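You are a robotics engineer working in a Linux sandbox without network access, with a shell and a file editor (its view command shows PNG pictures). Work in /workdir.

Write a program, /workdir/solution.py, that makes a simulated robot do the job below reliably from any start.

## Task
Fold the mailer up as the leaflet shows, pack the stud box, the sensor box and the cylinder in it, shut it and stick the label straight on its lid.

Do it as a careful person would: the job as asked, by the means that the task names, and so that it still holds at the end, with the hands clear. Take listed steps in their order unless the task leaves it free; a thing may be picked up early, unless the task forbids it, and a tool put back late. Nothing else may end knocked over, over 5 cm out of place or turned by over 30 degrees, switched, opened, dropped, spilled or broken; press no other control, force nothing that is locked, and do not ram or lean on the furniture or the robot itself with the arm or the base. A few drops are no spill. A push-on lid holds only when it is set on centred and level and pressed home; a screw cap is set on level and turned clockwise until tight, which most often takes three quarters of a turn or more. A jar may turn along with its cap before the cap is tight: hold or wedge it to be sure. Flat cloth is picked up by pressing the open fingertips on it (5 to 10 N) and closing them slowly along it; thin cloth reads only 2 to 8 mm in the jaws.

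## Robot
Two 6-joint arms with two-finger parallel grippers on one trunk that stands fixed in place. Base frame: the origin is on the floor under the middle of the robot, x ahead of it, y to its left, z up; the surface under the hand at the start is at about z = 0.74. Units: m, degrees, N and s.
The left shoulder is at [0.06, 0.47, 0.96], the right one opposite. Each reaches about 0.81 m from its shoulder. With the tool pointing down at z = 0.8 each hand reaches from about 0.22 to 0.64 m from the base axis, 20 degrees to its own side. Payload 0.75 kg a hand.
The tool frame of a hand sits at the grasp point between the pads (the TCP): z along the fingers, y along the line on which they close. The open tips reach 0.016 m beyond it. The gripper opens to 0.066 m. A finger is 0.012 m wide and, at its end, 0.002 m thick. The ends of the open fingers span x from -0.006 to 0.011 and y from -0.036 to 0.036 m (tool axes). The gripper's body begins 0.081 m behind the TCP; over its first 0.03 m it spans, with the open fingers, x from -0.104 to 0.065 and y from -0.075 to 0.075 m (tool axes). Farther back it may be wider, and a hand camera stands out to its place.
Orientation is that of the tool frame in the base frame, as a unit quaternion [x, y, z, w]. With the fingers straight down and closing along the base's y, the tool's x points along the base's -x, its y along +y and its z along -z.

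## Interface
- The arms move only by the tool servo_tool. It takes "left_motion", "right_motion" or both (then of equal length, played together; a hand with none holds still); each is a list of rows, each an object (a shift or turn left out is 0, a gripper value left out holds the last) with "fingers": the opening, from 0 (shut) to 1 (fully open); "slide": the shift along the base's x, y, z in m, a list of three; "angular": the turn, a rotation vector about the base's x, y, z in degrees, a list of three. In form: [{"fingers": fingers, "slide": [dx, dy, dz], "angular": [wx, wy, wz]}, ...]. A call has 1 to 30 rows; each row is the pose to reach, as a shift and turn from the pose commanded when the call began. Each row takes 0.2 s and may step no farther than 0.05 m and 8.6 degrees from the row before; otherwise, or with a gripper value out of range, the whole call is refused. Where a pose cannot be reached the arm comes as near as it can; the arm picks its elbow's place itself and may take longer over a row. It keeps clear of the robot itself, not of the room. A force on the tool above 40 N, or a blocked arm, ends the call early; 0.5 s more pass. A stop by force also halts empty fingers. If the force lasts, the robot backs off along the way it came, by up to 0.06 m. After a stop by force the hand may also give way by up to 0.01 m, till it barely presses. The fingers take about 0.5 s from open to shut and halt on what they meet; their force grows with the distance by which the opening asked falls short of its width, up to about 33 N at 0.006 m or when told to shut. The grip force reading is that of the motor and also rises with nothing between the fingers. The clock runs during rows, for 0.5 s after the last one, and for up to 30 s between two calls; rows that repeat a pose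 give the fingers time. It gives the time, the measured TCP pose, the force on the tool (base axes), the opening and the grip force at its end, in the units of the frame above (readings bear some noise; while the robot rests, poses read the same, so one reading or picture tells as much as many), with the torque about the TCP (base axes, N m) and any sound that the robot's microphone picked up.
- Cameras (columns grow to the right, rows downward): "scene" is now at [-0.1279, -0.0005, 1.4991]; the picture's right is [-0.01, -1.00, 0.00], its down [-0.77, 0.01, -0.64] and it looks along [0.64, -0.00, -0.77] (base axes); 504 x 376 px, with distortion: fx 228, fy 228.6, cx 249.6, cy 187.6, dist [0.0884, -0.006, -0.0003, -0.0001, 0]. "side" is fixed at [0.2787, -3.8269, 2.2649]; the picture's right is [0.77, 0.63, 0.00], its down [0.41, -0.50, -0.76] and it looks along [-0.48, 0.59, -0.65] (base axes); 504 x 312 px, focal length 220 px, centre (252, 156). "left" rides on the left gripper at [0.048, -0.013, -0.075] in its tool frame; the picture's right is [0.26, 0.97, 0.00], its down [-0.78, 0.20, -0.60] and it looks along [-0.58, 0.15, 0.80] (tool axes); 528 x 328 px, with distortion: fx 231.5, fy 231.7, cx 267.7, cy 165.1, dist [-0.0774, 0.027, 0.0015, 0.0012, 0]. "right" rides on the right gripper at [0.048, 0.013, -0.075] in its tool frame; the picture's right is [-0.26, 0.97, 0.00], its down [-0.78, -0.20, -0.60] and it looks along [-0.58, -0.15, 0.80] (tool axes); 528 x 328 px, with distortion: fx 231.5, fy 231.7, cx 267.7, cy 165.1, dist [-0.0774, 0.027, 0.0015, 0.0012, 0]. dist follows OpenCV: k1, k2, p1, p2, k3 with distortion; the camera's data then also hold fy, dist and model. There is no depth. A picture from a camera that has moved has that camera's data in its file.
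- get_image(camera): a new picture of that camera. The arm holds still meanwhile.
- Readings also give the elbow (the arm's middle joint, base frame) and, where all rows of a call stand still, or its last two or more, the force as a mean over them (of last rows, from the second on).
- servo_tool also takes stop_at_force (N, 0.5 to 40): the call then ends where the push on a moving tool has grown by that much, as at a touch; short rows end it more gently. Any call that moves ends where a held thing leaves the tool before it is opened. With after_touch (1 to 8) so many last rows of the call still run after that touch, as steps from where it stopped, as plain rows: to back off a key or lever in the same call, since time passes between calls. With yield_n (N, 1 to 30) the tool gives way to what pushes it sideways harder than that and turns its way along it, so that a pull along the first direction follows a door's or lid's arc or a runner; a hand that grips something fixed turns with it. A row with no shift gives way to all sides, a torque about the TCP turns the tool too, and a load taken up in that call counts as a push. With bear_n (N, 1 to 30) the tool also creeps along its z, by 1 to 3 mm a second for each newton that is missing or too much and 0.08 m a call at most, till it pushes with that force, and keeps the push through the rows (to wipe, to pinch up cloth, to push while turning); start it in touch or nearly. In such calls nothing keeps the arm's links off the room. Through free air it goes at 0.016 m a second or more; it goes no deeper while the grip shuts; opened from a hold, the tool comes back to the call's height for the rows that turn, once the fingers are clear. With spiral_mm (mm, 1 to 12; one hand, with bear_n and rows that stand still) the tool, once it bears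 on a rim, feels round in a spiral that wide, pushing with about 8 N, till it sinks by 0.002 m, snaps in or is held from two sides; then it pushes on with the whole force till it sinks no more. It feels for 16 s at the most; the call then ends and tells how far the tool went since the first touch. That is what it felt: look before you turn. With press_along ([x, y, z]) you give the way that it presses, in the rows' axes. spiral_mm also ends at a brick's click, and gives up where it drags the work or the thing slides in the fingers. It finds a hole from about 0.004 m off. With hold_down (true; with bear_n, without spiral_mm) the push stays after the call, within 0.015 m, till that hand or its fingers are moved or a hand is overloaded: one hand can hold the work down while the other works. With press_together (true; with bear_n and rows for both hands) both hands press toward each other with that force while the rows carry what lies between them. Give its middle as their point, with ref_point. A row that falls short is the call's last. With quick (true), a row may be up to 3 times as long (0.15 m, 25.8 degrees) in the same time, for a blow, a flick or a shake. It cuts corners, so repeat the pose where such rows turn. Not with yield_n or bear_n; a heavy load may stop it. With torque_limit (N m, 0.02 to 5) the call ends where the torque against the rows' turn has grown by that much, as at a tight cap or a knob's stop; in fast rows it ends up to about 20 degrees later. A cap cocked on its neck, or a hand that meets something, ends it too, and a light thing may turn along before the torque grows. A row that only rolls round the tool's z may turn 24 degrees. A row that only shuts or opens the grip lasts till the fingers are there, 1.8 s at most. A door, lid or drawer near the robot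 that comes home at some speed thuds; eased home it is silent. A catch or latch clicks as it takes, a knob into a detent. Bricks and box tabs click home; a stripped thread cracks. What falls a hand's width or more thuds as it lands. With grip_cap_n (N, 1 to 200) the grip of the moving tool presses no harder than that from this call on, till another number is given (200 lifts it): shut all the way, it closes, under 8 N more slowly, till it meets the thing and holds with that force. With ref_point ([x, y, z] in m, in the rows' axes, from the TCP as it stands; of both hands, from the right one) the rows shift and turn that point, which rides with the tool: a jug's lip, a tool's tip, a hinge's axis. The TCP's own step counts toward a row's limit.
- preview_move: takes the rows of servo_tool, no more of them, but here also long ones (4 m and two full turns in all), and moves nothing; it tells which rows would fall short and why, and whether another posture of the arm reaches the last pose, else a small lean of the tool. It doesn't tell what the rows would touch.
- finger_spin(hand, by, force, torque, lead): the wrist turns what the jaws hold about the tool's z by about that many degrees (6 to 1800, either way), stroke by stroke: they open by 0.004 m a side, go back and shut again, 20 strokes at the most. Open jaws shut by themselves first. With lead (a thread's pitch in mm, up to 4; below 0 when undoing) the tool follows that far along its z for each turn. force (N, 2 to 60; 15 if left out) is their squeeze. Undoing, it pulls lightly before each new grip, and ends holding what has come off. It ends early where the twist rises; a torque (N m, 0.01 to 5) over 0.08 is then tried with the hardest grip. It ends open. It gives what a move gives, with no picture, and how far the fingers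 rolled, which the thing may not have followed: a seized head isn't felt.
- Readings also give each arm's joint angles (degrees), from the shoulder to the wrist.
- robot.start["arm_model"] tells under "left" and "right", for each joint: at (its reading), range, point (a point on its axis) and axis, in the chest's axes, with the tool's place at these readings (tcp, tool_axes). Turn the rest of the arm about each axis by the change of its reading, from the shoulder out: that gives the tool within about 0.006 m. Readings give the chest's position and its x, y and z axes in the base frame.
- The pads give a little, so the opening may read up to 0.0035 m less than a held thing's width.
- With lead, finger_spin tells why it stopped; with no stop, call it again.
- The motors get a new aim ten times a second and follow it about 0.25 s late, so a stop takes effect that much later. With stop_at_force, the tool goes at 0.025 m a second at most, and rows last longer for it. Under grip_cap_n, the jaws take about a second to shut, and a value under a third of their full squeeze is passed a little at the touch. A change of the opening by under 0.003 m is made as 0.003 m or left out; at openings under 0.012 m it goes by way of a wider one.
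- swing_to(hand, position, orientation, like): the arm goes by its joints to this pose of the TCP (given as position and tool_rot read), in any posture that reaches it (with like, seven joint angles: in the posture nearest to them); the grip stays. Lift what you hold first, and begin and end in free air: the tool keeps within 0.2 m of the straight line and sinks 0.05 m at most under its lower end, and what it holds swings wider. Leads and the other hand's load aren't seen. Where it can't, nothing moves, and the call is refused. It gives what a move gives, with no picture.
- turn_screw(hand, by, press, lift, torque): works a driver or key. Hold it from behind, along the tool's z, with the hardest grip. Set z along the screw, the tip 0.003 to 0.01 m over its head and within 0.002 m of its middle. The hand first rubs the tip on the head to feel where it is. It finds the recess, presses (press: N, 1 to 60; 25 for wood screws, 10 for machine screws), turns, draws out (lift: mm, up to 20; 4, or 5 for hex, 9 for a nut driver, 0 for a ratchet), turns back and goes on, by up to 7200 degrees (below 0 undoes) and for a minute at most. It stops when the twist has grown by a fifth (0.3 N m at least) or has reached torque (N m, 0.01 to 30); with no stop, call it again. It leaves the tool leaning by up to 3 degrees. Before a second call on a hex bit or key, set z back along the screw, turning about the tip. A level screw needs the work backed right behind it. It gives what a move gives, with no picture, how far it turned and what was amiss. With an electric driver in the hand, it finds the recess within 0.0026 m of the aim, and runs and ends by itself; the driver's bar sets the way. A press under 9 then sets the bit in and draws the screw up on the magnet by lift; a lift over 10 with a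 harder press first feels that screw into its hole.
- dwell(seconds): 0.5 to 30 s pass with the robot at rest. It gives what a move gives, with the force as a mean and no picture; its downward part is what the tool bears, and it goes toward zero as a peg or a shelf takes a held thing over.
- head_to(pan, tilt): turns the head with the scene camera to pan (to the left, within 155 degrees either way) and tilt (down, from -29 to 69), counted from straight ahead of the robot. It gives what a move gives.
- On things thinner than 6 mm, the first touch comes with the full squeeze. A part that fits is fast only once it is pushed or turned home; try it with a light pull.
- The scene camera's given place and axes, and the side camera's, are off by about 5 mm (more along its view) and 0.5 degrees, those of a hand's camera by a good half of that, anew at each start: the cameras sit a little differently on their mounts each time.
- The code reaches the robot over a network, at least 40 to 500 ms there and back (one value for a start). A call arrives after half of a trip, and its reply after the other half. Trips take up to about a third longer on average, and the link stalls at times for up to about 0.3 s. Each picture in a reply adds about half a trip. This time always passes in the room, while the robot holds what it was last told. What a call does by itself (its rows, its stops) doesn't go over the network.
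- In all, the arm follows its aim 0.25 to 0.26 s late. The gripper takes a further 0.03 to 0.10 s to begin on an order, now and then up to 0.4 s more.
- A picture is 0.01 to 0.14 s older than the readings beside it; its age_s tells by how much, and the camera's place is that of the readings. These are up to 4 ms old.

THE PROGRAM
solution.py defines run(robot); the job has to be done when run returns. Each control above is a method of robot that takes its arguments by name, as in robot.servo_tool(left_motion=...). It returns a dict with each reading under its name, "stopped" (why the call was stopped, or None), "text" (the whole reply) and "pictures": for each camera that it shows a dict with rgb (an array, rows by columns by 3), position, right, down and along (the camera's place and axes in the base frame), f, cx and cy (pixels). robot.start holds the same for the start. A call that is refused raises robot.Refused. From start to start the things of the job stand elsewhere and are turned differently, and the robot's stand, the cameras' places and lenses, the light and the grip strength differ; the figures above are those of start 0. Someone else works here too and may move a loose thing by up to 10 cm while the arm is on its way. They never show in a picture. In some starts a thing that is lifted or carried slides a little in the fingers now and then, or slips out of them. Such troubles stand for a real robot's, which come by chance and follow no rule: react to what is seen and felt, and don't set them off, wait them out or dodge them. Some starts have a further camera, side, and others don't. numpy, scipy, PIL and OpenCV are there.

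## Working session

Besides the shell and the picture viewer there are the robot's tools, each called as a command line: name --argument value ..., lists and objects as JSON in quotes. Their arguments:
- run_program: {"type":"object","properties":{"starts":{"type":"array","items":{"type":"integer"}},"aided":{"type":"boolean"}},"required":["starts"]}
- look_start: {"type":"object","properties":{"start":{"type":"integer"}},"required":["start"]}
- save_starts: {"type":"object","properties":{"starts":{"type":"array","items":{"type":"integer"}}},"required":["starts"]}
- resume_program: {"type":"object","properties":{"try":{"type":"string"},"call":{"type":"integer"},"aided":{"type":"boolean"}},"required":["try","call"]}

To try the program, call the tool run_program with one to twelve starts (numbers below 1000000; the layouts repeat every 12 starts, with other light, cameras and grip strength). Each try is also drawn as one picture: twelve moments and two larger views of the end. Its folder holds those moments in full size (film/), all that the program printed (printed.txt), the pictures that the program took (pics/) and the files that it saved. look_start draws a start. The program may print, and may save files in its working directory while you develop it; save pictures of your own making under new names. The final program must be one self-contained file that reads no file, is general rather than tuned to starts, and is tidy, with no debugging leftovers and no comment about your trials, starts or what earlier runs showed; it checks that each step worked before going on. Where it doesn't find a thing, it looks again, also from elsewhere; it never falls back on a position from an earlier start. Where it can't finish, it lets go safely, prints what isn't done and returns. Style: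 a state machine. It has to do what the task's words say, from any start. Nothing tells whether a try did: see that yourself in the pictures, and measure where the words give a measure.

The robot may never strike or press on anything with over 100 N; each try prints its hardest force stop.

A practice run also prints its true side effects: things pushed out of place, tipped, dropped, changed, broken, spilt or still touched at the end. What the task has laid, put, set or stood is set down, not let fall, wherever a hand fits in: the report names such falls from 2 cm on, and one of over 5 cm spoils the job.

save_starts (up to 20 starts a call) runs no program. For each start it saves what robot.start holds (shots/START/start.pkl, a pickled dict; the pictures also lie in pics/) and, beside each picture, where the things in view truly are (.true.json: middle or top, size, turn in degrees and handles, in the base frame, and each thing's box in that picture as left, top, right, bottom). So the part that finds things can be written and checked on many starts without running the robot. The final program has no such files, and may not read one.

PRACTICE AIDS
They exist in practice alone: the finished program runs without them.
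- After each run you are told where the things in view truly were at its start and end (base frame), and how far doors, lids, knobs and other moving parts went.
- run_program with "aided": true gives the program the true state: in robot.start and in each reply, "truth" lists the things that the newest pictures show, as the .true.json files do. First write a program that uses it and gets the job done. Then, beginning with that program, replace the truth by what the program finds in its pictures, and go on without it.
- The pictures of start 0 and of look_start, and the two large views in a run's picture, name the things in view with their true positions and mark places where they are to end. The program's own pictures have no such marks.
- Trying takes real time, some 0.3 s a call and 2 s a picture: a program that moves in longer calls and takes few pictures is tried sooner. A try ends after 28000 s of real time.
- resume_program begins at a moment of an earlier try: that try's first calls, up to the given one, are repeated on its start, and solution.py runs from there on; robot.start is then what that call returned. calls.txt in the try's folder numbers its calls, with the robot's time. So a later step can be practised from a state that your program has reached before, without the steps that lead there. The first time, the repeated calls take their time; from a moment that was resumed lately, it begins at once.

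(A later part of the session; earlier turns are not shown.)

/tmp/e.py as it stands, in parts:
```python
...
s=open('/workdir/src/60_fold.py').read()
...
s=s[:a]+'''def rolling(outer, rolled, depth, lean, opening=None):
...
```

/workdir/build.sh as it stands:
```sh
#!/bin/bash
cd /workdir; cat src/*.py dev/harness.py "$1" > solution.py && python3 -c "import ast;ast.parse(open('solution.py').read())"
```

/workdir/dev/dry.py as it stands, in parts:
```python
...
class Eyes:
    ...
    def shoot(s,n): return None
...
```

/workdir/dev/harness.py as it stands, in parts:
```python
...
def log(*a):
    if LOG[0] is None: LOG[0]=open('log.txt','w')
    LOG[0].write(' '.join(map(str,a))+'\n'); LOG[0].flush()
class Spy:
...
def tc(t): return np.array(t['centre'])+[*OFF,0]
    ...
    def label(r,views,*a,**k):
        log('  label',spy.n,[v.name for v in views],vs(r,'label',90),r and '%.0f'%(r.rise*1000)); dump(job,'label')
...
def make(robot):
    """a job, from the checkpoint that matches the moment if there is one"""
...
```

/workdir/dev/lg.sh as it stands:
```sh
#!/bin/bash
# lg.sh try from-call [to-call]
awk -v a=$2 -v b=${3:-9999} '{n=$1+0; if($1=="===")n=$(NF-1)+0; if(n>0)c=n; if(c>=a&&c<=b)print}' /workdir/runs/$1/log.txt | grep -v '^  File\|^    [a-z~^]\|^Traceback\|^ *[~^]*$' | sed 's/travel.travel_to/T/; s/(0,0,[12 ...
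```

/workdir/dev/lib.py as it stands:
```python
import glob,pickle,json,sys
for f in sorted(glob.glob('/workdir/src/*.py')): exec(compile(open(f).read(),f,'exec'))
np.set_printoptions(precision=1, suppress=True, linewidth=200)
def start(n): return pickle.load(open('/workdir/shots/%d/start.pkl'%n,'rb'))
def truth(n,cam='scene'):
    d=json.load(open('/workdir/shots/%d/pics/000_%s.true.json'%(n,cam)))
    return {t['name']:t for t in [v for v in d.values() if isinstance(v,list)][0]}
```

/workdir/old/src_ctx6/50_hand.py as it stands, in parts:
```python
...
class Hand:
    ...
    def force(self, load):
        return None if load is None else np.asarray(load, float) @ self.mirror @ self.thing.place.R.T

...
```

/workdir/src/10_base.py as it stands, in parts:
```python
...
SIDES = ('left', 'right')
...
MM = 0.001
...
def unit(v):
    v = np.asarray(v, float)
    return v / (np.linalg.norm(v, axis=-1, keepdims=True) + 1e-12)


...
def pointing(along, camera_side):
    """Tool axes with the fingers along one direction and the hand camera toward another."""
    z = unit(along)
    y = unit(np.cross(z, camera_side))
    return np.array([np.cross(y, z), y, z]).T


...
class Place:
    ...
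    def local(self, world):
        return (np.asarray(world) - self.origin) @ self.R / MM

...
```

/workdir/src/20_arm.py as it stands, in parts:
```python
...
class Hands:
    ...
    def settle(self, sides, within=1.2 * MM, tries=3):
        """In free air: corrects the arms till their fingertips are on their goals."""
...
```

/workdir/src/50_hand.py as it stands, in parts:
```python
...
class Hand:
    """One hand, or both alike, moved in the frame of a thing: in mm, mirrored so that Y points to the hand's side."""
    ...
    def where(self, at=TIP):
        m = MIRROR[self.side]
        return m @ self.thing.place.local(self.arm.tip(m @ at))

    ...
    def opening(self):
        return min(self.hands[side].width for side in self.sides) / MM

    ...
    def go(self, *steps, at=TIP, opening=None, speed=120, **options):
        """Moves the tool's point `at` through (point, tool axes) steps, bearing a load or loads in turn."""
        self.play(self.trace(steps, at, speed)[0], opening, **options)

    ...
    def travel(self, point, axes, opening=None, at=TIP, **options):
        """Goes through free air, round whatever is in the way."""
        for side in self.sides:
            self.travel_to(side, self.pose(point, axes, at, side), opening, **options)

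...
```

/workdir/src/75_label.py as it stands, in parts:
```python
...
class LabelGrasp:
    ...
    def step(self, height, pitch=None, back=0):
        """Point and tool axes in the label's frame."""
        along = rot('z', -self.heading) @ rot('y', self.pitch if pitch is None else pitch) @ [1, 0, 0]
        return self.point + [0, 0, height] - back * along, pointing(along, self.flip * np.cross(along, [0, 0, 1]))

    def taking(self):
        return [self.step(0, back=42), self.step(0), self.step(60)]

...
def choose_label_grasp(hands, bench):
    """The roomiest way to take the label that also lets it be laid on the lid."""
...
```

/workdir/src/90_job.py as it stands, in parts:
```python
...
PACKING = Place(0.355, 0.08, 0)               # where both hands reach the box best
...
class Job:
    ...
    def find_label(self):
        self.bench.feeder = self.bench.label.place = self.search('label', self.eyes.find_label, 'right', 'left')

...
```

```bash
cd /workdir && for s in 142 139; do echo "#### $s"; awk '/=== take label/{f=1} f' runs/093_start$s/log.txt | grep -v "stops so far" | grep -v "travel\| l(\|every row\|^step" | head -48 | cut -c1-150; done; cat dev/vis.py; cat mont.py
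```

```text
#### 142
=== take label call 692 t=1237
  label 695 ['scene'] (0.4162, -0.2650, -35.3) true(-1,0,-0,a-0.7,t0) 75
  label 698 ['right'] (0.4131, -0.2660, -35.5) true(1,3,-1,a-0.5,t0) 76
699 step.take_label !r:deck -14 !r:right base -34 m(3,1,1,a-0,t0)  | r(19,-371,86)e(-0,1,-1)f(-2,-1,4)w26
700 step.take_label !r:deck -7 !r:right base -27 m(3,1,1,a-0,t0)  | r(40,-351,78)e(0,1,2)f(-3,-1,4)w26
701 take_label.grip !r:right base -12 m(3,1,1,a-0,t0)  | r(41,-352,77)e(0,1,1)f(-10,-7,10)w2
702 take_label.grip !r:right base -12 m(3,1,1,a-0,t0)  | r(41,-351,78)e(0,1,2)f(-7,-6,10)w2
TROUBLE take label: the fingers have met the feeder
706 let_go.relax !r:right base -11 m(3,1,1,a-0,t0)  | r(42,-349,82)e(1,1,4)f(-9,-7,3)w0
707 let_go.grip !r:right base -11 m(3,1,1,a-0,t0)  | r(43,-349,82)e(2,1,4)f(-1,-1,-3)w25
708 let_go.back_off !r:deck -41 !r:right base -38 m(3,1,1,a-0,t0)  | r(-4,-395,105)e(3,-0,1)f(2,2,-6)w25
714 SEE (0.3447, 0.0748, -2.6) fr:90 ba:90 li:91 fl:85 Lw:61 !Rw:85/96 ; m(2,0,1,a-0,t0)  | 
=== take label call 714 t=1286
  label 717 ['scene'] (0.4161, -0.2649, -35.2) true(-1,-0,-0,a0.2,t0) 75
  label 720 ['right'] (0.4127, -0.2662, -34.9) true(1,3,-0,a-0.1,t0) 75
721 step.take_label !r:deck -13 !r:right base -33 m(2,0,1,a-0,t0)  | r(21,-374,86)e(2,-1,0)f(-2,-0,4)w26
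722 settle.settle !r:deck -13 !r:right base -33 m(2,0,1,a-0,t0)  | r(19,-372,87)e(0,1,1)f(2,0,0)w26
723 step.take_label !r:deck -6 !r:right base -26 m(2,0,1,a-0,t0)  | r(38,-354,74)e(-1,-0,-1)f(-3,-2,4)w26
724 take_label.grip !r:right base -11 m(2,0,1,a-0,t0)  | r(38,-353,74)e(-2,1,-1)f(-7,-7,9)w4
725 take_label.grip !r:right base -11 m(2,0,1,a-0,t0)  | r(38,-353,74)e(-2,1,-1)f(-7,-5,8)w4
TROUBLE take label: the fingers have met the feeder
729 let_go.relax !r:right base -12 m(2,0,1,a-0,t0)  | r(39,-353,77)e(1,0,3)f(-8,-9,10)w2
730 let_go.grip !r:right base -12 m(2,0,1,a-0,t0)  | r(39,-353,75)e(1,0,1)f(2,-1,2)w27
   [731] right hand out of reach, approached as far as the arm can: row 3 (row 3: the arm would meet the robot's body; short by 0.01 m and 0.0 degrees
=== take label call 731 t=1326
  label 734 ['scene'] None None
  label 743 ['right', 'scene', 'right', 'scene', 'right', 'scene'] None None
  label 753 ['left', 'scene', 'left', 'scene', 'left', 'scene'] None None
TROUBLE take label: the label is not to be seen
758 let_go.relax m(2,0,1,a-0,t0)  | r(-61,-504,251)e(-4,2,6)f(0,-0,-2)w66
759 let_go.grip m(2,0,1,a-0,t0)  | r(-61,-504,251)e(-4,2,6)f(1,1,-1)w66
760 let_go.back_off m(2,0,1,a-0,t0)  | r(-59,-507,322)e(-2,-1,6)f(-3,-0,-4)w66
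765 SEE (0.3447, 0.0742, -2.6) fr:89 ba:90 li:92 fl:85 Lw:61 !Rw:77/96 ; m(2,1,1,a-0,t0)  | 
=== take label call 765 t=1391
  label 768 ['scene'] None None
  label 777 ['right', 'scene', 'right', 'scene', 'right', 'scene'] None None
  label 787 ['left', 'scene', 'left', 'scene', 'left', 'scene'] None None
TROUBLE take label: the label is not to be seen
792 let_go.relax m(2,1,1,a-0,t0)  | r(-60,-507,247)e(-3,0,3)f(3,1,-0)w66
793 let_go.grip m(2,1,1,a-0,t0)  | r(-60,-507,247)e(-4,0,3)f(3,1,-0)w66
794 let_go.back_off m(2,1,1,a-0,t0)  | r(-60,-507,319)e(-4,0,4)f(-1,-1,-3)w66
799 SEE (0.3446, 0.0744, -2.6) fr:90 ba:90 li:92 fl:85 Lw:61 !Rw:77/96 ; m(3,0,1,a-0,t0)  | 
=== take label call 799 t=1457
  label 802 ['scene'] None None
  label 812 ['right', 'scene', 'right', 'scene', 'right', 'scene'] None None
  label 822 ['left', 'scene', 'left', 'scene', 'left', 'scene'] None None
TROUBLE take label: the label is not to be seen
827 let_go.relax m(3,0,1,a-0,t0)  | r(-55,-509,239)e(-0,-1,-1)f(4,1,2)w66
#### 139
=== take label call 622 t=1054
  label 625 ['scene'] (0.3259, -0.2855, 7.5) true(5,1,-0,a0.5,t0) 75
  label 628 ['right'] (0.3244, -0.2888, 6.2) true(7,4,-2,a1.8,t0) 77
629 step.take_label m(-0,1,1,a1,t0)  | r(-65,-441,87)e(-0,-1,-1)f(2,-1,0)w26
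632 step.take_label m(-0,1,1,a1,t0)  | r(-61,-412,75)e(-0,1,-1)f(1,-1,2)w26
633 take_label.grip m(-0,1,1,a1,t0)  | r(-62,-412,77)e(-1,1,0)f(-1,-7,11)w2
634 take_label.grip m(-0,1,1,a1,t0)  | r(-62,-412,77)e(-1,2,0)f(-1,-6,12)w2
TROUBLE take label: the fingers have met the feeder
638 let_go.relax m(-0,1,1,a1,t0)  | r(-62,-410,80)e(0,1,3)f(-2,-8,14)w1
639 let_go.grip m(-0,1,1,a1,t0)  | r(-62,-409,77)e(-1,2,-0)f(2,1,2)w26
640 let_go.back_off m(-0,1,1,a1,t0)  | r(-73,-475,101)e(-2,1,-2)f(-1,1,-4)w26
646 SEE (0.3626, 0.0841, -0.1) fr:88 ba:90 li:84 !fl:82/95 !Lt:83/91 !Lw:65/95 !Rw:74/95 ; m(0,1,1,a1,t0)  | 
=== take label call 646 t=1100
  label 649 ['scene'] (0.3259, -0.2856, 7.4) true(5,1,-0,a0.6,t0) 75
  label 652 ['right'] (0.3244, -0.2892, 6.6) true(7,5,-2,a1.4,t0) 77
653 step.take_label m(0,1,1,a1,t0)  | r(-64,-441,86)e(1,-0,-2)f(1,-1,2)w26
655 step.take_label m(0,1,1,a1,t0)  | r(-61,-414,78)e(0,-1,1)f(2,-2,2)w26
656 take_label.grip m(0,1,1,a1,t0)  | r(-61,-413,79)e(-0,1,2)f(1,-5,11)w2
657 take_label.grip m(0,1,1,a1,t0)  | r(-61,-413,79)e(-0,1,2)f(2,-5,10)w2
TROUBLE take label: the fingers have met the feeder
661 let_go.relax m(0,1,1,a1,t0)  | r(-61,-411,84)e(0,1,4)f(2,3,0)w0
662 let_go.grip m(0,1,1,a1,t0)  | r(-62,-412,83)e(-1,1,3)f(2,-0,-4)w25
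663 let_go.back_off m(0,1,1,a1,t0)  | r(-73,-477,106)e(-2,0,1)f(-2,1,-5)w25
669 SEE (0.3625, 0.0838, -0.1) fr:88 ba:90 li:84 !fl:82/95 !Lt:83/91 !Lw:65/95 !Rw:74/95 ; m(0,1,1,a1,t0)  | 
=== take label call 669 t=1146
  label 672 ['scene'] (0.3258, -0.2857, 7.7) true(5,1,-0,a0.3,t0) 75
  label 675 ['right'] (0.3245, -0.2884, 6.7) true(7,4,-1,a1.3,t0) 76
676 step.take_label m(0,1,1,a1,t0)  | r(-65,-440,87)e(-1,-0,-0)f(2,-2,1)w26
677 step.take_label m(0,1,1,a1,t0)  | r(-60,-412,77)e(0,0,1)f(1,-1,2)w26
678 take_label.grip m(0,1,1,a1,t0)  | r(-61,-411,78)e(-1,1,2)f(-1,-6,13)w2
679 take_label.grip m(0,1,1,a1,t0)  | r(-61,-411,78)e(-1,1,2)f(1,-3,12)w2
TROUBLE take label: the fingers have met the feeder
683 let_go.relax m(0,1,1,a1,t0)  | r(-61,-410,83)e(0,1,4)f(3,-4,7)w0
684 let_go.grip m(0,1,1,a1,t0)  | r(-62,-411,81)e(-0,1,2)f(2,-1,-1)w25
685 let_go.back_off m(0,1,1,a1,t0)  | r(-74,-475,105)e(-3,1,1)f(-1,2,-4)w25
691 SEE (0.3625, 0.0840, -0.2) fr:88 ba:90 li:84 !fl:83/95 !Lt:83/91 !Lw:65/95 !Rw:74/95 ; m(0,1,1,a1,t0)  | 
=== take label call 691 t=1191
  label 694 ['scene'] (0.3257, -0.2858, 7.7) true(5,1,-0,a0.3,t0) 75
  label 697 ['right'] (0.3244, -0.2894, 6.0) true(7,5,-2,a2.0,t0) 77
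698 step.take_label m(0,1,1,a1,t0)  | r(-64,-442,88)e(1,-1,0)f(1,-1,1)w26
700 step.take_label m(0,1,1,a1,t0)  | r(-61,-413,78)e(-0,0,2)f(1,-1,3)w26
701 take_label.grip m(0,1,1,a1,t0)  | r(-61,-413,79)e(-0,1,3)f(-2,-6,12)w1
702 take_label.grip m(0,1,1,a1,t0)  | r(-61,-413,80)e(-0,1,3)f(-0,-7,12)w1
703 step.take_label m(0,1,1,a1,t0)  | r(-63,-412,136)e(-2,1,-0)f(4,-0,-5)w0
  label 704 ['right'] None None
=== lay label call 704 t=1221
709 SEE (0.3627, 0.0847, -0.5) !fl:83/95 !Lt:83/91 !Lw:66/95 !Rw:73/95 ; m(0,1,1,a1,t0)  | 
  heldlabel 711 (0.0014, 0.0049, 1.3) (0.3624, 0.0640, -0.2) true(-2,3,63,a4.2,t25)
exec(open('/workdir/dev/lib.py').read())
TRUE={'back wall':'back','front wall':'front','lid':'lid','tuck flap':'flap','outer wall':'outer','wall top':'top','inner wall':'inner','lid wing':'wing'}
def short(n): return ''.join(w[0] for w in n.split()).capitalize() if ' ' in n else n[:2]
def tfolds(truth,since=-1):
    o={}
    for n,t in truth.items():
        if 'now' in t and n.startswith('mailer ') and t.get('n',1e9)>=since:
            n=n[7:]; p=''
            if n.startswith(('left','right')): p,n=n.split(' ',1); p+=' '
            o[p+TRUE.get(n,n)]=t['now']
    return o
def tplace(t,turn=0): return Place(*t['centre'][:2],wrap(t['yaw']+turn))
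ARMS={}
def load(run,n):
    d=pickle.load(open('/workdir/runs/%s/see_%04d.pkl'%(run,n),'rb')); k=int(run.split('start')[1].split('_')[0])
    if k not in ARMS:
        st=start(k) if k<32 else start(k%12); ARMS[k]={s:Arm(st,s) for s in SIDES}
    for s,(q,cal,w,l) in d['arms'].items(): a=ARMS[k][s]; a.q,a.cal,a.width,a.load=q,cal.copy(),w,l
    d['A']=ARMS[k]; return d
def sees(run,tag=None):
    for f in sorted(glob.glob('/workdir/runs/%s/see_*.pkl'%run)):
        d=load(run,int(f[-8:-4]))
        if tag is None or d['tag'] in tag.split(): yield d
def draw(view,shape=None,frames=None,camera=None,S=2,crop=None):
    im=np.clip(view.rgb*1.3,0,255)*(0.45+0.55*view.clear[...,None]); im[...,1]+=25*(1-view.clear); c=camera or view.camera
    if view.name=='scene':
        S=S*3; m=view.project(frames[1].mean(0) if crop is None else crop,c); o=np.clip(m-[88,60],0,[504-176,376-110]).astype(int); im=im[o[1]:o[1]+110,o[0]:o[0]+176]
    else: o=np.zeros(2)
    im=cv2.resize(im.astype(np.uint8),None,fx=S,fy=S,interpolation=cv2.INTER_CUBIC)[:328*S//(3 if view.name=='scene' else 1)].copy()
    if shape:
        pl,p,_,_,out=shape.rim(frames,view,c)
        for (u,v),k in zip((view.project(shape.placed(frames,pl,p),c)-o+.5)*S-.5,out):
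            if abs(u)+abs(v)<1e4: cv2.circle(im,(int(u*16),int(v*16)),20,(0,255,0) if k else (255,0,255),-1,cv2.LINE_AA,4)
    return im if view.name=='scene' else im[::-1,::-1]
def sheet(T,c,out='/workdir/pics/a.png',width=1600):
    T=list(T)
    while len(T)%c: T.append(T[0]*0)
    im=np.vstack([np.hstack(T[i:i+c]) for i in range(0,len(T),c)])[...,::-1]; cv2.imwrite(out,cv2.resize(im,None,fx=min(1,width/im.shape[1]),fy=min(1,width/im.shape[1]),interpolation=cv2.INTER_AREA))
class Fake:
    """plays recorded pictures to Eyes"""
    def __init__(s): s.robot=s
    def set(s,d,cals=None):
        s.arms=d['A']; s.P={c:p for c,p,_ in d['views']}
        for k in SIDES: s.arms[k].cal=np.zeros(15) if cals is None else cals[k].copy()
    def get_image(s,camera): return {'pictures':{camera:s.P[camera]}}
def eyes_for(run):
    cals,se,bal,off=pickle.load(open('/workdir/dev/cals.pkl','rb'))[run]; H=Fake(); E=Eyes(H,Bench()); E.balances,E.scene_error=bal,se; return H,E,cals,off
def replay(run,n):
    """new-style dump: Eyes with the beliefs of that moment, and the views"""
    d=load(run,n); H=Fake(); H.arms=d['A']; E=Eyes(H,Bench()); B=E.bench; E.balances,E.scene_error=d['bal'],d['se']; P=lambda p:p and Place(*p)
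    B.mailer.place=P(d['mailer']); B.folds.update(d['folds']); B.label.place=B.feeder=P(d['label']); B.locked=d['locked']
    for k,v in d['items'].items(): B.items[k].place=P(v)
    V=[]
    for c,p,arms in d['views']:
        for h,(q,w) in arms.items(): H.arms[h].q,H.arms[h].width=q,w
        H.P={c:p}; V.append(E.shoot(c))
    H.P={c:p for c,p,_ in d['views']}
    return d,E,V
def grey(a,view): 
    im=np.repeat(((a+1)*127).astype(np.uint8)[...,None],3,2); return im if view.name=='scene' else im[::-1,::-1]
import sys,glob
from PIL import Image,ImageDraw
# usage: mont.py out cols scale rot files...
out,cols,sc,rot=sys.argv[1],int(sys.argv[2]),float(sys.argv[3]),int(sys.argv[4])
fs=sys.argv[5:]
ims=[]
for f in fs:
    im=Image.open(f).convert('RGB')
    if rot and 'scene' not in f: im=im.rotate(rot,expand=True)
    im=im.resize((int(im.width*sc),int(im.height*sc)),Image.LANCZOS)
    ImageDraw.Draw(im).text((3,3),f.split('/')[-1],fill=(255,255,0))
    ims.append(im)
w=max(i.width for i in ims);h=max(i.height for i in ims)
W=Image.new('RGB',(w*cols,h*((len(ims)+cols-1)//cols)))
for i,im in enumerate(ims): W.paste(im,((i%cols)*w,(i//cols)*h))
W.save(out)
```

```bash
cd /workdir && cat > dev/e32.py <<'E'
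def run(robot):
    job,state=make(robot); job.step('survey'); real=job.mailer.place; job.mailer.place=PACKING
    grasp=choose_label_grasp(job.hands,job.bench); label=job.bench.label; job.mailer.place=real
    log('grasp',vars(grasp)); hand=Hand(job.hands,job.bench,label,grasp.side); other=Hand(job.hands,job.bench,label,'left')
    def pic(tag):
        for c in SIDES:
            v=job.eyes.shoot(c); cv2.imwrite('%s_%s.png'%(tag,c),np.clip(v.rgb[::-1,::-1,::-1]*1.2,0,255).astype(np.uint8))
        t=job.hands.robot.truth['label']; log(tag,'hand',hand.where(),'w %.1f'%hand.opening(),'label',label.place.local(tc(t)),t['tilt'],hand.arm.force@label.place.R)
    near,grip,lifted=grasp.taking(); hand.travel(*near,26)
    label.place=job.eyes.find_label([job.eyes.shoot(grasp.side)],label.place,20,4*MM)
    try: other.travel([-62,62,-5],pointing(unit([0.45,-1,-.25]),[-1,0,0.2]),66)
    except Trouble as e: log(e)
    hand.go(grasp.step(0,back=30)); hand.settle(); hand.go(grip,speed=50); pic('a')
    hand.grip(0,rows=5); hand.grip(0); pic('b')
    hand.go(grasp.step(6),speed=30); pic('c')
    hand.go(grasp.step(15),speed=30); pic('d')
    hand.go(grasp.step(30),speed=30); pic('e')
E
./build.sh dev/e32.py
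```

```text
(no output)
```

run_program --starts '[133,143]' --aided true

```text
start 133: the program ran to its end; ended at 89 s after 51 calls; force stops 0; side effects: spares label is still touched; picture: runs/094_start133/film.png
truly, at the start (base frame, m): mailer middle [0.325, 0.04, 0.741], turned -77.0 degrees; stud box middle [0.446, 0.344, 0.749], turned 151.0 degrees; mailer inside top [0.329, 0.041, 0.743], turned -77.0 degrees; sensor box middle [0.436, 0.257, 0.748], turned -176.0 degrees; cylinder middle [0.215, 0.376, 0.748], turned -56.0 degrees; label middle [0.409, -0.29, 0.815], turned -105.0 degrees; mailer left inner wall middle [0.279, 0.233, 0.741], turned to 0.0 degrees (shut 90.0, open 0.0); mailer left wall top middle [0.287, 0.2, 0.741], turned to 0.0 degrees (shut 90.0, open 0.0); mailer left back ear middle [0.382, 0.176, 0.741], turned to 0.0 degrees (shut 90.0, open 0.0); mailer left outer wall middle [0.295, 0.166, 0.741], turned to -0.0 degrees (shut 90.0, open 0.0); mailer right front ear middle [0.268, -0.097, 0.741], turned to -0.0 degrees (shut 90.0, open 0.0); mailer right outer wall middle [0.355, -0.087, 0.741], turned to -0.0 degrees (shut 90.0, open 0.0); mailer left lid wing middle [0.47, 0.187, 0.741], turned to 0.0 degrees (shut 90.0, open 0.0); mailer front wall middle [0.239, 0.019, 0.741], turned to 0.0 degrees (shut 90.0, open 0.0); mailer right wall top middle [0.363, -0.121, 0.741], turned to 0.0 degrees (shut 90.0, open 0.0); mailer right inner wall middle [0.37, -0.154, 0.741], turned to 0.0 degrees (shut 90.0, open 0.0)
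truly, at the end (base frame, m): mailer middle [0.325, 0.04, 0.741], turned -77.0 degrees; mailer inside top [0.329, 0.041, 0.743], turned -77.0 degrees; sensor box middle [0.436, 0.257, 0.748], turned -176.0 degrees; cylinder middle [0.215, 0.376, 0.748], turned -56.0 degrees; label middle [0.404, -0.291, 0.833], turned -104.0 degrees; mailer right inner wall middle [0.37, -0.154, 0.741], turned to 0.0 degrees (shut 90.0, open 0.0); label feeder middle [0.452, -0.301, 0.777], turned -105.0 degrees; mailer right outer wall middle [0.355, -0.087, 0.741], turned to -0.0 degrees (shut 90.0, open 0.0); mailer right front ear middle [0.268, -0.097, 0.741], turned to -0.0 degrees (shut 90.0, open 0.0); mailer right back ear middle [0.437, -0.057, 0.741], turned to 0.0 degrees (shut 90.0, open 0.0); mailer right lid wing middle [0.52, -0.028, 0.741], turned to 0.0 degrees (shut 90.0, open 0.0); mailer front wall middle [0.239, 0.019, 0.741], turned to 0.0 degrees (shut 90.0, open 0.0); mailer back wall middle [0.411, 0.06, 0.741], turned to -0.0 degrees (shut 90.0, open 0.0); orange sensor plug middle [0.481, -0.573, 0.765], turned -90.0 degrees; mailer lid middle [0.495, 0.08, 0.741], turned to -0.0 degrees (shut 90.0, open 0.0); leaflet middle [0.692, -0.246, 0.873], turned -95.0 degrees
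truly, parts that move: mailer left inner wall turns from 90 (shut) to 0 (open) degrees: 0 at the start, 0 to 0 on the way, 0 at the end; mailer left wall top turns from 90 (shut) to 0 (open) degrees: 0 at the start, 0 to 0 on the way, 0 at the end; mailer left back ear turns from 90 (shut) to 0 (open) degrees: 0 at the start, 0 to 0 on the way, 0 at the end; mailer left outer wall turns from 90 (shut) to 0 (open) degrees: -0 at the start, -0 to -0 on the way, -0 at the end; mailer right front ear turns from 90 (shut) to 0 (open) degrees: -0 at the start, -0 to -0 on the way, -0 at the end; mailer right outer wall turns from 90 (shut) to 0 (open) degrees: -0 at the start, -0 to -0 on the way, -0 at the end; mailer left lid wing turns from 90 (shut) to 0 (open) degrees: 0 at the start, 0 to 0 on the way, 0 at the end; mailer front wall turns from 90 (shut) to 0 (open) degrees: 0 at the start, 0 to 0 on the way, 0 at the end

start 143: the program ran to its end; ended at 88 s after 52 calls; force stops 0; side effects: spares label is still touched; picture: runs/094_start143/film.png
truly, at the start (base frame, m): mailer middle [0.307, 0.045, 0.741], turned -88.0 degrees; stud box middle [0.276, 0.355, 0.749], turned -68.0 degrees; mailer inside top [0.311, 0.045, 0.743], turned -88.0 degrees; sensor box middle [0.373, 0.356, 0.748], turned -68.0 degrees; cylinder middle [0.478, 0.301, 0.748], turned -88.0 degrees; label middle [0.282, -0.276, 0.815], turned -82.0 degrees; mailer right outer wall middle [0.311, -0.085, 0.741], turned to -0.0 degrees (shut 90.0, open 0.0); mailer front wall middle [0.22, 0.042, 0.741], turned to 0.0 degrees (shut 90.0, open 0.0); mailer right front ear middle [0.224, -0.078, 0.741], turned to -0.0 degrees (shut 90.0, open 0.0); mailer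 right wall top middle [0.312, -0.12, 0.741], turned to 0.0 degrees (shut 90.0, open 0.0); mailer back wall middle [0.396, 0.047, 0.741], turned to -0.0 degrees (shut 90.0, open 0.0); mailer right back ear middle [0.397, -0.073, 0.741], turned to 0.0 degrees (shut 90.0, open 0.0); mailer right inner wall middle [0.313, -0.154, 0.741], turned to 0.0 degrees (shut 90.0, open 0.0); mailer left outer wall middle [0.304, 0.175, 0.741], turned to -0.0 degrees (shut 90.0, open 0.0); mailer left front ear middle [0.217, 0.162, 0.741], turned to -0.0 degrees (shut 90.0, open 0.0); mailer lid middle [0.482, 0.049, 0.741], turned to -0.0 degrees (shut 90.0, open 0.0)
truly, at the end (base frame, m): mailer middle [0.307, 0.045, 0.741], turned -88.0 degrees; mailer inside top [0.311, 0.045, 0.743], turned -88.0 degrees; sensor box middle [0.373, 0.356, 0.748], turned -68.0 degrees; cylinder middle [0.478, 0.301, 0.748], turned -88.0 degrees; label middle [0.281, -0.278, 0.833], turned -82.0 degrees; mailer right inner wall middle [0.313, -0.154, 0.741], turned to 0.0 degrees (shut 90.0, open 0.0); label feeder middle [0.327, -0.27, 0.777], turned -82.0 degrees; mailer right wall top middle [0.312, -0.12, 0.741], turned to 0.0 degrees (shut 90.0, open 0.0); mailer right outer wall middle [0.311, -0.085, 0.741], turned to -0.0 degrees (shut 90.0, open 0.0); mailer right front ear middle [0.224, -0.078, 0.741], turned to -0.0 degrees (shut 90.0, open 0.0); mailer right back ear middle [0.397, -0.073, 0.741], turned to 0.0 degrees (shut 90.0, open 0.0); mailer right lid wing middle [0.485, -0.061, 0.741], turned to 0.0 degrees (shut 90.0, open 0.0); mailer front wall middle [0.22, 0.042, 0.741], turned to 0.0 degrees (shut 90.0, open 0.0); mailer back wall middle [0.396, 0.047, 0.741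], turned to -0.0 degrees (shut 90.0, open 0.0); mailer lid middle [0.482, 0.049, 0.741], turned to -0.0 degrees (shut 90.0, open 0.0); mailer left front ear middle [0.217, 0.162, 0.741], turned to -0.0 degrees (shut 90.0, open 0.0)
truly, parts that move: mailer right outer wall turns from 90 (shut) to 0 (open) degrees: -0 at the start, -0 to -0 on the way, -0 at the end; mailer front wall turns from 90 (shut) to 0 (open) degrees: 0 at the start, 0 to 0 on the way, 0 at the end; mailer right front ear turns from 90 (shut) to 0 (open) degrees: -0 at the start, -0 to -0 on the way, -0 at the end; mailer right wall top turns from 90 (shut) to 0 (open) degrees: 0 at the start, 0 to 0 on the way, 0 at the end; mailer back wall turns from 90 (shut) to 0 (open) degrees: -0 at the start, -0 to -0 on the way, -0 at the end; mailer right back ear turns from 90 (shut) to 0 (open) degrees: 0 at the start, 0 to 0 on the way, 0 at the end; mailer right inner wall turns from 90 (shut) to 0 (open) degrees: 0 at the start, 0 to 0 on the way, 0 at the end; mailer left outer wall turns from 90 (shut) to 0 (open) degrees: -0 at the start, -0 to -0 on the way, -0 at the end
```

```bash
cd /workdir && for s in 133 143; do grep -v "^[0-9]\|^   \[" runs/094_start$s/log.txt | cut -c1-200; done; cd runs/094_start143; python3 ../../mont.py ../../pics/a.png 3 1 0 a_left.png b_left.png c_left.png a_right.png b_right.png c_right.png
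```

```text
  label 3 ['scene'] (0.4045, -0.2829, -15.1) true(6,-6,-0,a0.1,t0) 75
  blank (0.3249, 0.0455, 13.0) true(-1,-5,1,a0.0,t0)
  blank (0.3249, 0.0454, 13.0) true(-1,-5,1,a0.0,t0)
  cal (0.3194, 0.0378, 13.4) true(0,0,1,a-0.4,t0) off [-5.6 -2.2] [ 0.3  0.4 -0.4 -1.   3.3  1.8] [-0.1  0.1  0.4 -1.1  2.  -0.7]
  label 29 ['scene'] (0.4028, -0.2928, -15.1) true(0,1,-0,a0.1,t0) 75
grasp {'side': 'right', 'heading': 75, 'pitch': 22, 'flip': 1, 'point': array([-28.,  37.,   0.])}
  label 32 ['right'] (0.4000, -0.2943, -14.9) true(3,3,-0,a-0.1,t0) 75
a hand [-27.8  36.9   1.7] w 26.0 label [ 2.7  2.9 -0.3] 0 [-1.4 -0.5  3.2]
b hand [-26.9  35.4   3.9] w 1.1 label [2.4 3.9 4.7] 0 [-4.  -5.  11.6]
c hand [-29.6  35.8   7.3] w 0.0 label [-11.2   4.4   6.7] 36 [ 1.8  0.8 -4. ]
d hand [-30.4  36.2  14.7] w 0.0 label [-1.2  1.9 10.7] 9 [ 2.2  0.3 -4.5]
e hand [-30.8  36.1  30. ] w 0.0 label [-1.9  0.7 17.7] 20 [ 2.3  0.8 -5. ]
  label 3 ['scene'] (0.2835, -0.2774, 8.3) true(-1,2,-0,a-0.3,t0) 75
  blank (0.3109, 0.0452, 1.5) true(-4,-0,1,a0.5,t0)
  blank (0.3104, 0.0450, 1.5) true(-3,0,1,a0.5,t0)
  cal (0.3083, 0.0443, 1.8) true(0,0,1,a0.2,t0) off [ 1.3 -0.7] [-0.8  0.2  0.2  0.9  1.2 -4.2] [-0.3  0.1  0.5 -0.2  0.2 -0.3]
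  label 29 ['scene'] (0.2829, -0.2784, 8.5) true(1,2,-0,a-0.5,t0) 75
grasp {'side': 'right', 'heading': 75, 'pitch': 22, 'flip': 1, 'point': array([-28.,  37.,   0.])}
  label 32 ['right'] (0.2771, -0.2775, 7.6) true(6,-0,-0,a0.4,t0) 75
a move was cut short (out of reach)
a hand [-27.9  36.8   0.3] w 26.0 label [ 6.3 -0.  -0.2] 0 [ 1.8 -1.2  2. ]
b hand [-28.5  35.7   1.7] w 2.1 label [ 6.3 -0.   2.8] 0 [ 2.5 -0.4  9.6]
c hand [-29.   34.4   7.8] w 0.0 label [5.4 1.1 6.8] 0 [ 2.2 -0.9 -3.9]
d hand [-29.4  35.9  15.8] w 0.0 label [ 5.3  0.1 10.8] 10 [ 3.  -2.  -4.4]
e hand [-29.4  35.9  29.5] w 0.0 label [ 5.  -1.9 17.8] 20 [ 1.9 -1.  -4.7]
```

View /workdir/pics/a.png

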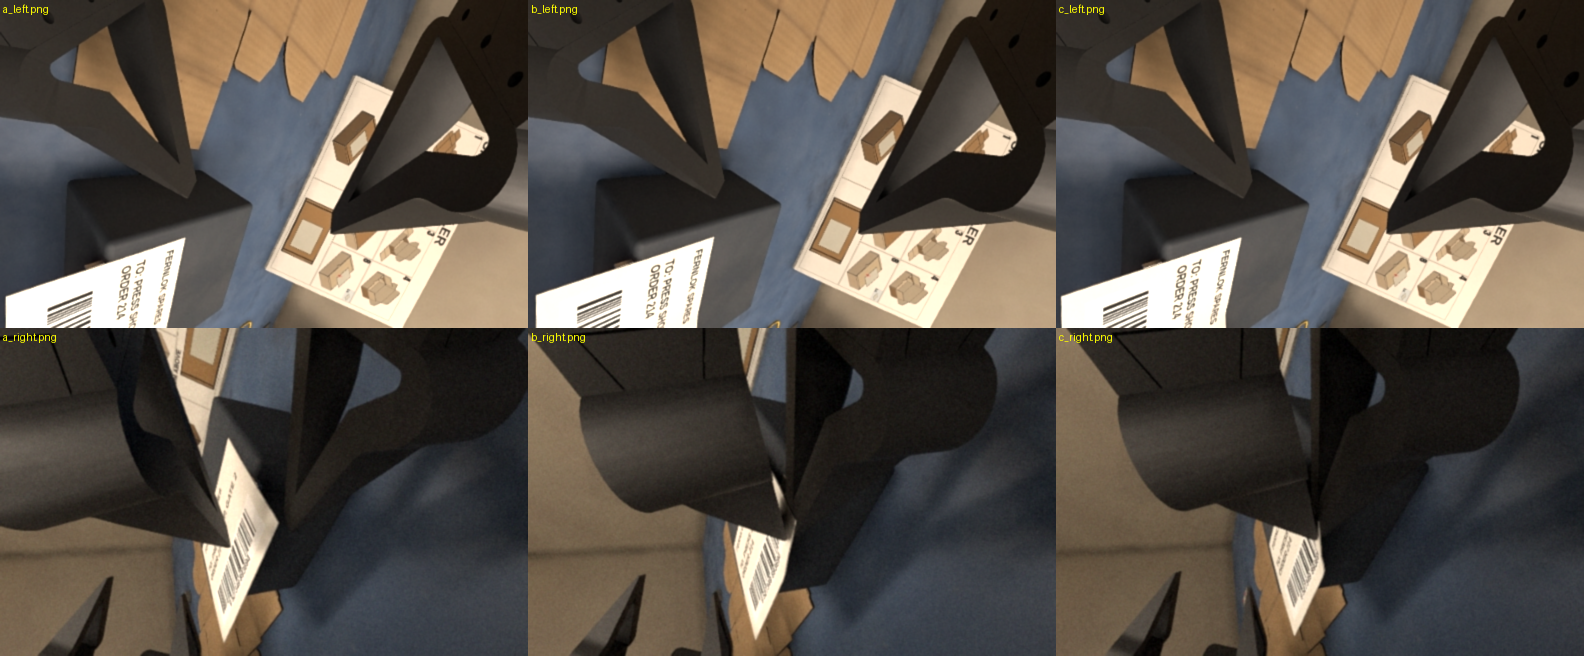

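```bash
cd /workdir && grep "===" runs/093_start139/log.txt | tail -18 | tr '\n' ';'; echo; dev/lg.sh 093_start139 474 540 | grep -v "stops so far\|settle"
```

```text
=== pack call 473 t=801;=== flap call 473 t=801;=== wings call 492 t=845;=== shut call 516 t=899;=== flap call 546 t=960;=== shut call 551 t=964;=== flap call 575 t=995;=== shut call 580 t=999;=== flap call 604 t=1030;=== shut call 609 t=1035;=== take label call 622 t=1054;=== take label call 646 t=1100;=== take label call 669 t=1146;=== take label call 691 t=1191;=== lay label call 704 t=1221;=== press label call 725 t=1253;=== take label call 733 t=1260;=== take label call 767 t=1325;
474 T m(1,2,1,a1,t0)  | l(25,234,153)e(-1,-0,3)f(4,-1,-1)w66
475 T m(1,2,1,a1,t0)  | r(15,-236,150)e(0,-0,0)f(-4,-3,-0)w66
478 SEE (0.3576, 0.0802, 1.1) li:-44 ; m(0,1,1,a1,t0)  | 
480 T m(0,1,1,a1,t0)  | l(179,152,190)e(3,-1,3)f(-6,1,1)w60
481 flap.fold_flap m(0,1,1,a1,t0)  | l(164,54,174)e(3,-1,2)f(-5,2,2)w60
482 fold_flap.grip m(0,1,1,a1,t0)  | l(165,53,174)e(3,-2,2)f(-4,2,1)w2
484 flap.fold_flap m(-1,4,2,a-0,t0) fl=76 Lw=1 | l(116,54,179)e(3,-1,1)f(-1,0,-3)w2
485 fold_flap.grip m(-1,4,1,a-0,t0) fl=68 | l(116,54,179)e(3,-1,2)f(1,-1,-3)w30
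486 fold_flap.back_off m(-1,4,1,a-0,t0)  | l(111,154,187)e(3,-1,1)f(5,-1,-3)w30
488 T m(-1,4,1,a-0,t0)  | l(26,234,152)e(1,-0,2)f(5,-0,-1)w66
489 T m(-1,4,1,a-0,t0)  | r(18,-236,150)e(2,-0,-0)f(-1,-2,1)w66
492 SEE (0.3563, 0.0830, 0.6) li:-46 fl:70 ; m(1,1,1,a0,t0)  | 
=== wings call 492 t=845
493 T m(1,1,1,a0,t0)  | l(75,208,147)e(3,-1,5)f(-4,-0,1)w60
494 T m(1,1,1,a0,t0)  | r(71,-208,142)e(-1,1,-0)f(-5,-3,1)w60
495 wings.bend_wings m(1,1,1,a0,t0)  | l(101,106,120)e(3,-1,4)f(-4,2,2)w60 r(99,-107,115)e(1,0,-1)f(-6,-4,1)w60
496 bend_wings.grip m(-0,1,1,a1,t0) Lw=24 Rw=18 | l(102,105,120)e(4,-2,4)f(-4,2,2)w2 r(100,-105,114)e(2,2,-2)f(-1,-2,3)w4
497 wings.bend_wings m(-1,-1,2,a1,t1) Lw=44 li=-48 Rw=46 | l(97,101,124)e(4,-1,4)f(-3,1,1)w2 r(94,-101,121)e(1,-0,0)f(1,1,1)w2
498 bend_wings.grip m(-1,-1,1,a1,t0) Lw=37 Rw=37 | l(97,101,124)e(4,-1,4)f(-2,1,2)w40 r(94,-102,119)e(0,-1,-1)f(0,0,1)w40
499 wings.bend_wings m(-1,-1,1,a1,t0)  | l(54,158,162)e(0,0,1)f(5,-3,-2)w40 r(54,-157,160)e(1,1,-1)f(4,4,-1)w40
500 T m(-1,-1,1,a1,t0)  | l(24,234,153)e(2,-1,3)f(5,-1,-2)w66
501 T m(-1,-1,1,a1,t0)  | r(18,-235,148)e(0,0,-2)f(4,3,-2)w66
504 SEE (0.3539, 0.0816, 1.3) li:-47 !Lt:83/92 Lw:37 Rw:37 ; m(1,1,1,a1,t0)  | 
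505 T m(1,1,1,a1,t0)  | l(94,173,119)e(3,-2,3)f(-4,0,1)w32
506 T m(1,1,1,a1,t0)  | r(92,-175,114)e(1,0,-2)f(-6,-2,2)w32
507 wings.squeeze_wings m(1,1,1,a1,t0)  | l(97,139,115)e(2,-1,3)f(-4,1,2)w32 r(95,-141,110)e(0,-1,-2)f(-5,-3,2)w32
508 squeeze_wings.sweep m(1,-3,3,a2,t1) Lw=172 Rw=172 | l(109,57,110)e(10,9,3)f(-4,14,4)w6 r(106,-54,107)e(6,-6,-0)f(-10,-17,7)w7
510 squeeze_wings.grip m(2,-4,1,a1,t0) Lw=134 li=-51 Rw=137 | l(103,46,110)e(3,-2,3)f(-4,2,3)w66 r(100,-47,104)e(1,1,-3)f(-4,-3,2)w66
511 wings.squeeze_wings m(2,-4,1,a1,t0) Lw=95 Rw=96 | l(82,184,126)e(0,-1,0)f(5,-0,-3)w66 r(81,-185,122)e(-1,-0,-4)f(5,3,-4)w66
512 T m(2,-4,1,a1,t0) li=-48 | l(28,234,152)e(3,-1,2)f(5,-0,-1)w66
513 T m(2,-4,1,a1,t0)  | r(16,-234,147)e(2,2,-3)f(5,2,-1)w66
516 SEE (0.3559, 0.0763, 1.5) li:-48 !Lt:83/91 Lw:102/95 !Rw:107/96 ; m(-0,1,1,a0,t0)  | 
=== shut call 516 t=899
519 T m(-0,1,1,a0,t0)  | l(142,160,140)e(3,-1,4)f(-4,0,2)w66
520 shut.swing_lid m(-0,1,1,a0,t0)  | l(129,61,142)e(1,-1,3)f(-4,2,2)w66
521 swing_lid.sweep m(0,2,1,a1,t0) fl=113 li=19 | l(16,60,155)e(1,-3,7)f(2,-2,1)w33
522 tuck_flap.sweep m(5,1,1,a-1,t0) ba=91 fl=108 li=66 | l(-35,60,93)e(3,-2,6)f(2,-2,4)w33
523 T m(5,1,1,a-1,t0)  | r(-22,-60,139)e(1,0,-2)f(-5,-6,-0)w0
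524 step.shut m(6,2,1,a-1,t0) fl=104 li=69 | r(-21,-25,98)e(2,0,2)f(-4,-7,2)w0
525 shut.grip m(6,2,1,a-1,t0)  | l(-38,62,89)e(-1,-0,2)f(-0,0,2)w48
526 step.shut m(6,2,1,a-1,t0)  | l(-68,154,135)e(1,-1,3)f(2,-1,-5)w48
527 step.shut m(6,3,1,a-1,t0) fl=96 li=83 | r(-25,-21,77)e(4,4,11)f(0,-3,15)w0
528 shut.press m(6,3,1,a-1,t0)  | r(-25,-21,77)e(4,4,11)f(1,-3,23)w0
529 let_go.relax m(6,3,1,a-1,t0)  | r(-22,-19,84)e(2,2,7)f(-1,-1,-2)w0
530 shut.let_go m(6,3,1,a-1,t0)  | r(-24,-23,133)e(1,-2,-3)f(0,-1,-3)w0
531 T m(6,3,1,a-1,t0)  | l(29,233,153)e(3,-1,4)f(0,-1,-2)w66
532 T m(6,3,1,a-1,t0)  | r(14,-236,148)e(1,-1,-2)f(6,4,-2)w66
535 SEE (0.3612, 0.0785, 0.1) li:84 !fl:83/96 ; m(1,1,1,a1,t0)  | 
TROUBLE shut: the lid does not stay shut
step:2280 shut:2161
536 let_go.relax m(1,1,1,a1,t0)  | l(22,232,159)e(3,0,4)f(-4,1,-0)w66
537 let_go.grip m(1,1,1,a1,t0)  | l(22,232,159)e(3,-0,4)f(-3,-0,-1)w66
538 let_go.back_off m(1,1,1,a1,t0)  | l(22,269,215)e(3,-2,3)f(1,-1,-4)w66
539 let_go.relax m(1,1,1,a1,t0)  | r(15,-240,147)e(-0,-1,-1)f(-0,1,2)w66
540 let_go.grip m(1,1,1,a1,t0)  | r(15,-240,146)e(-0,-1,-1)f(-1,0,2)w66
```

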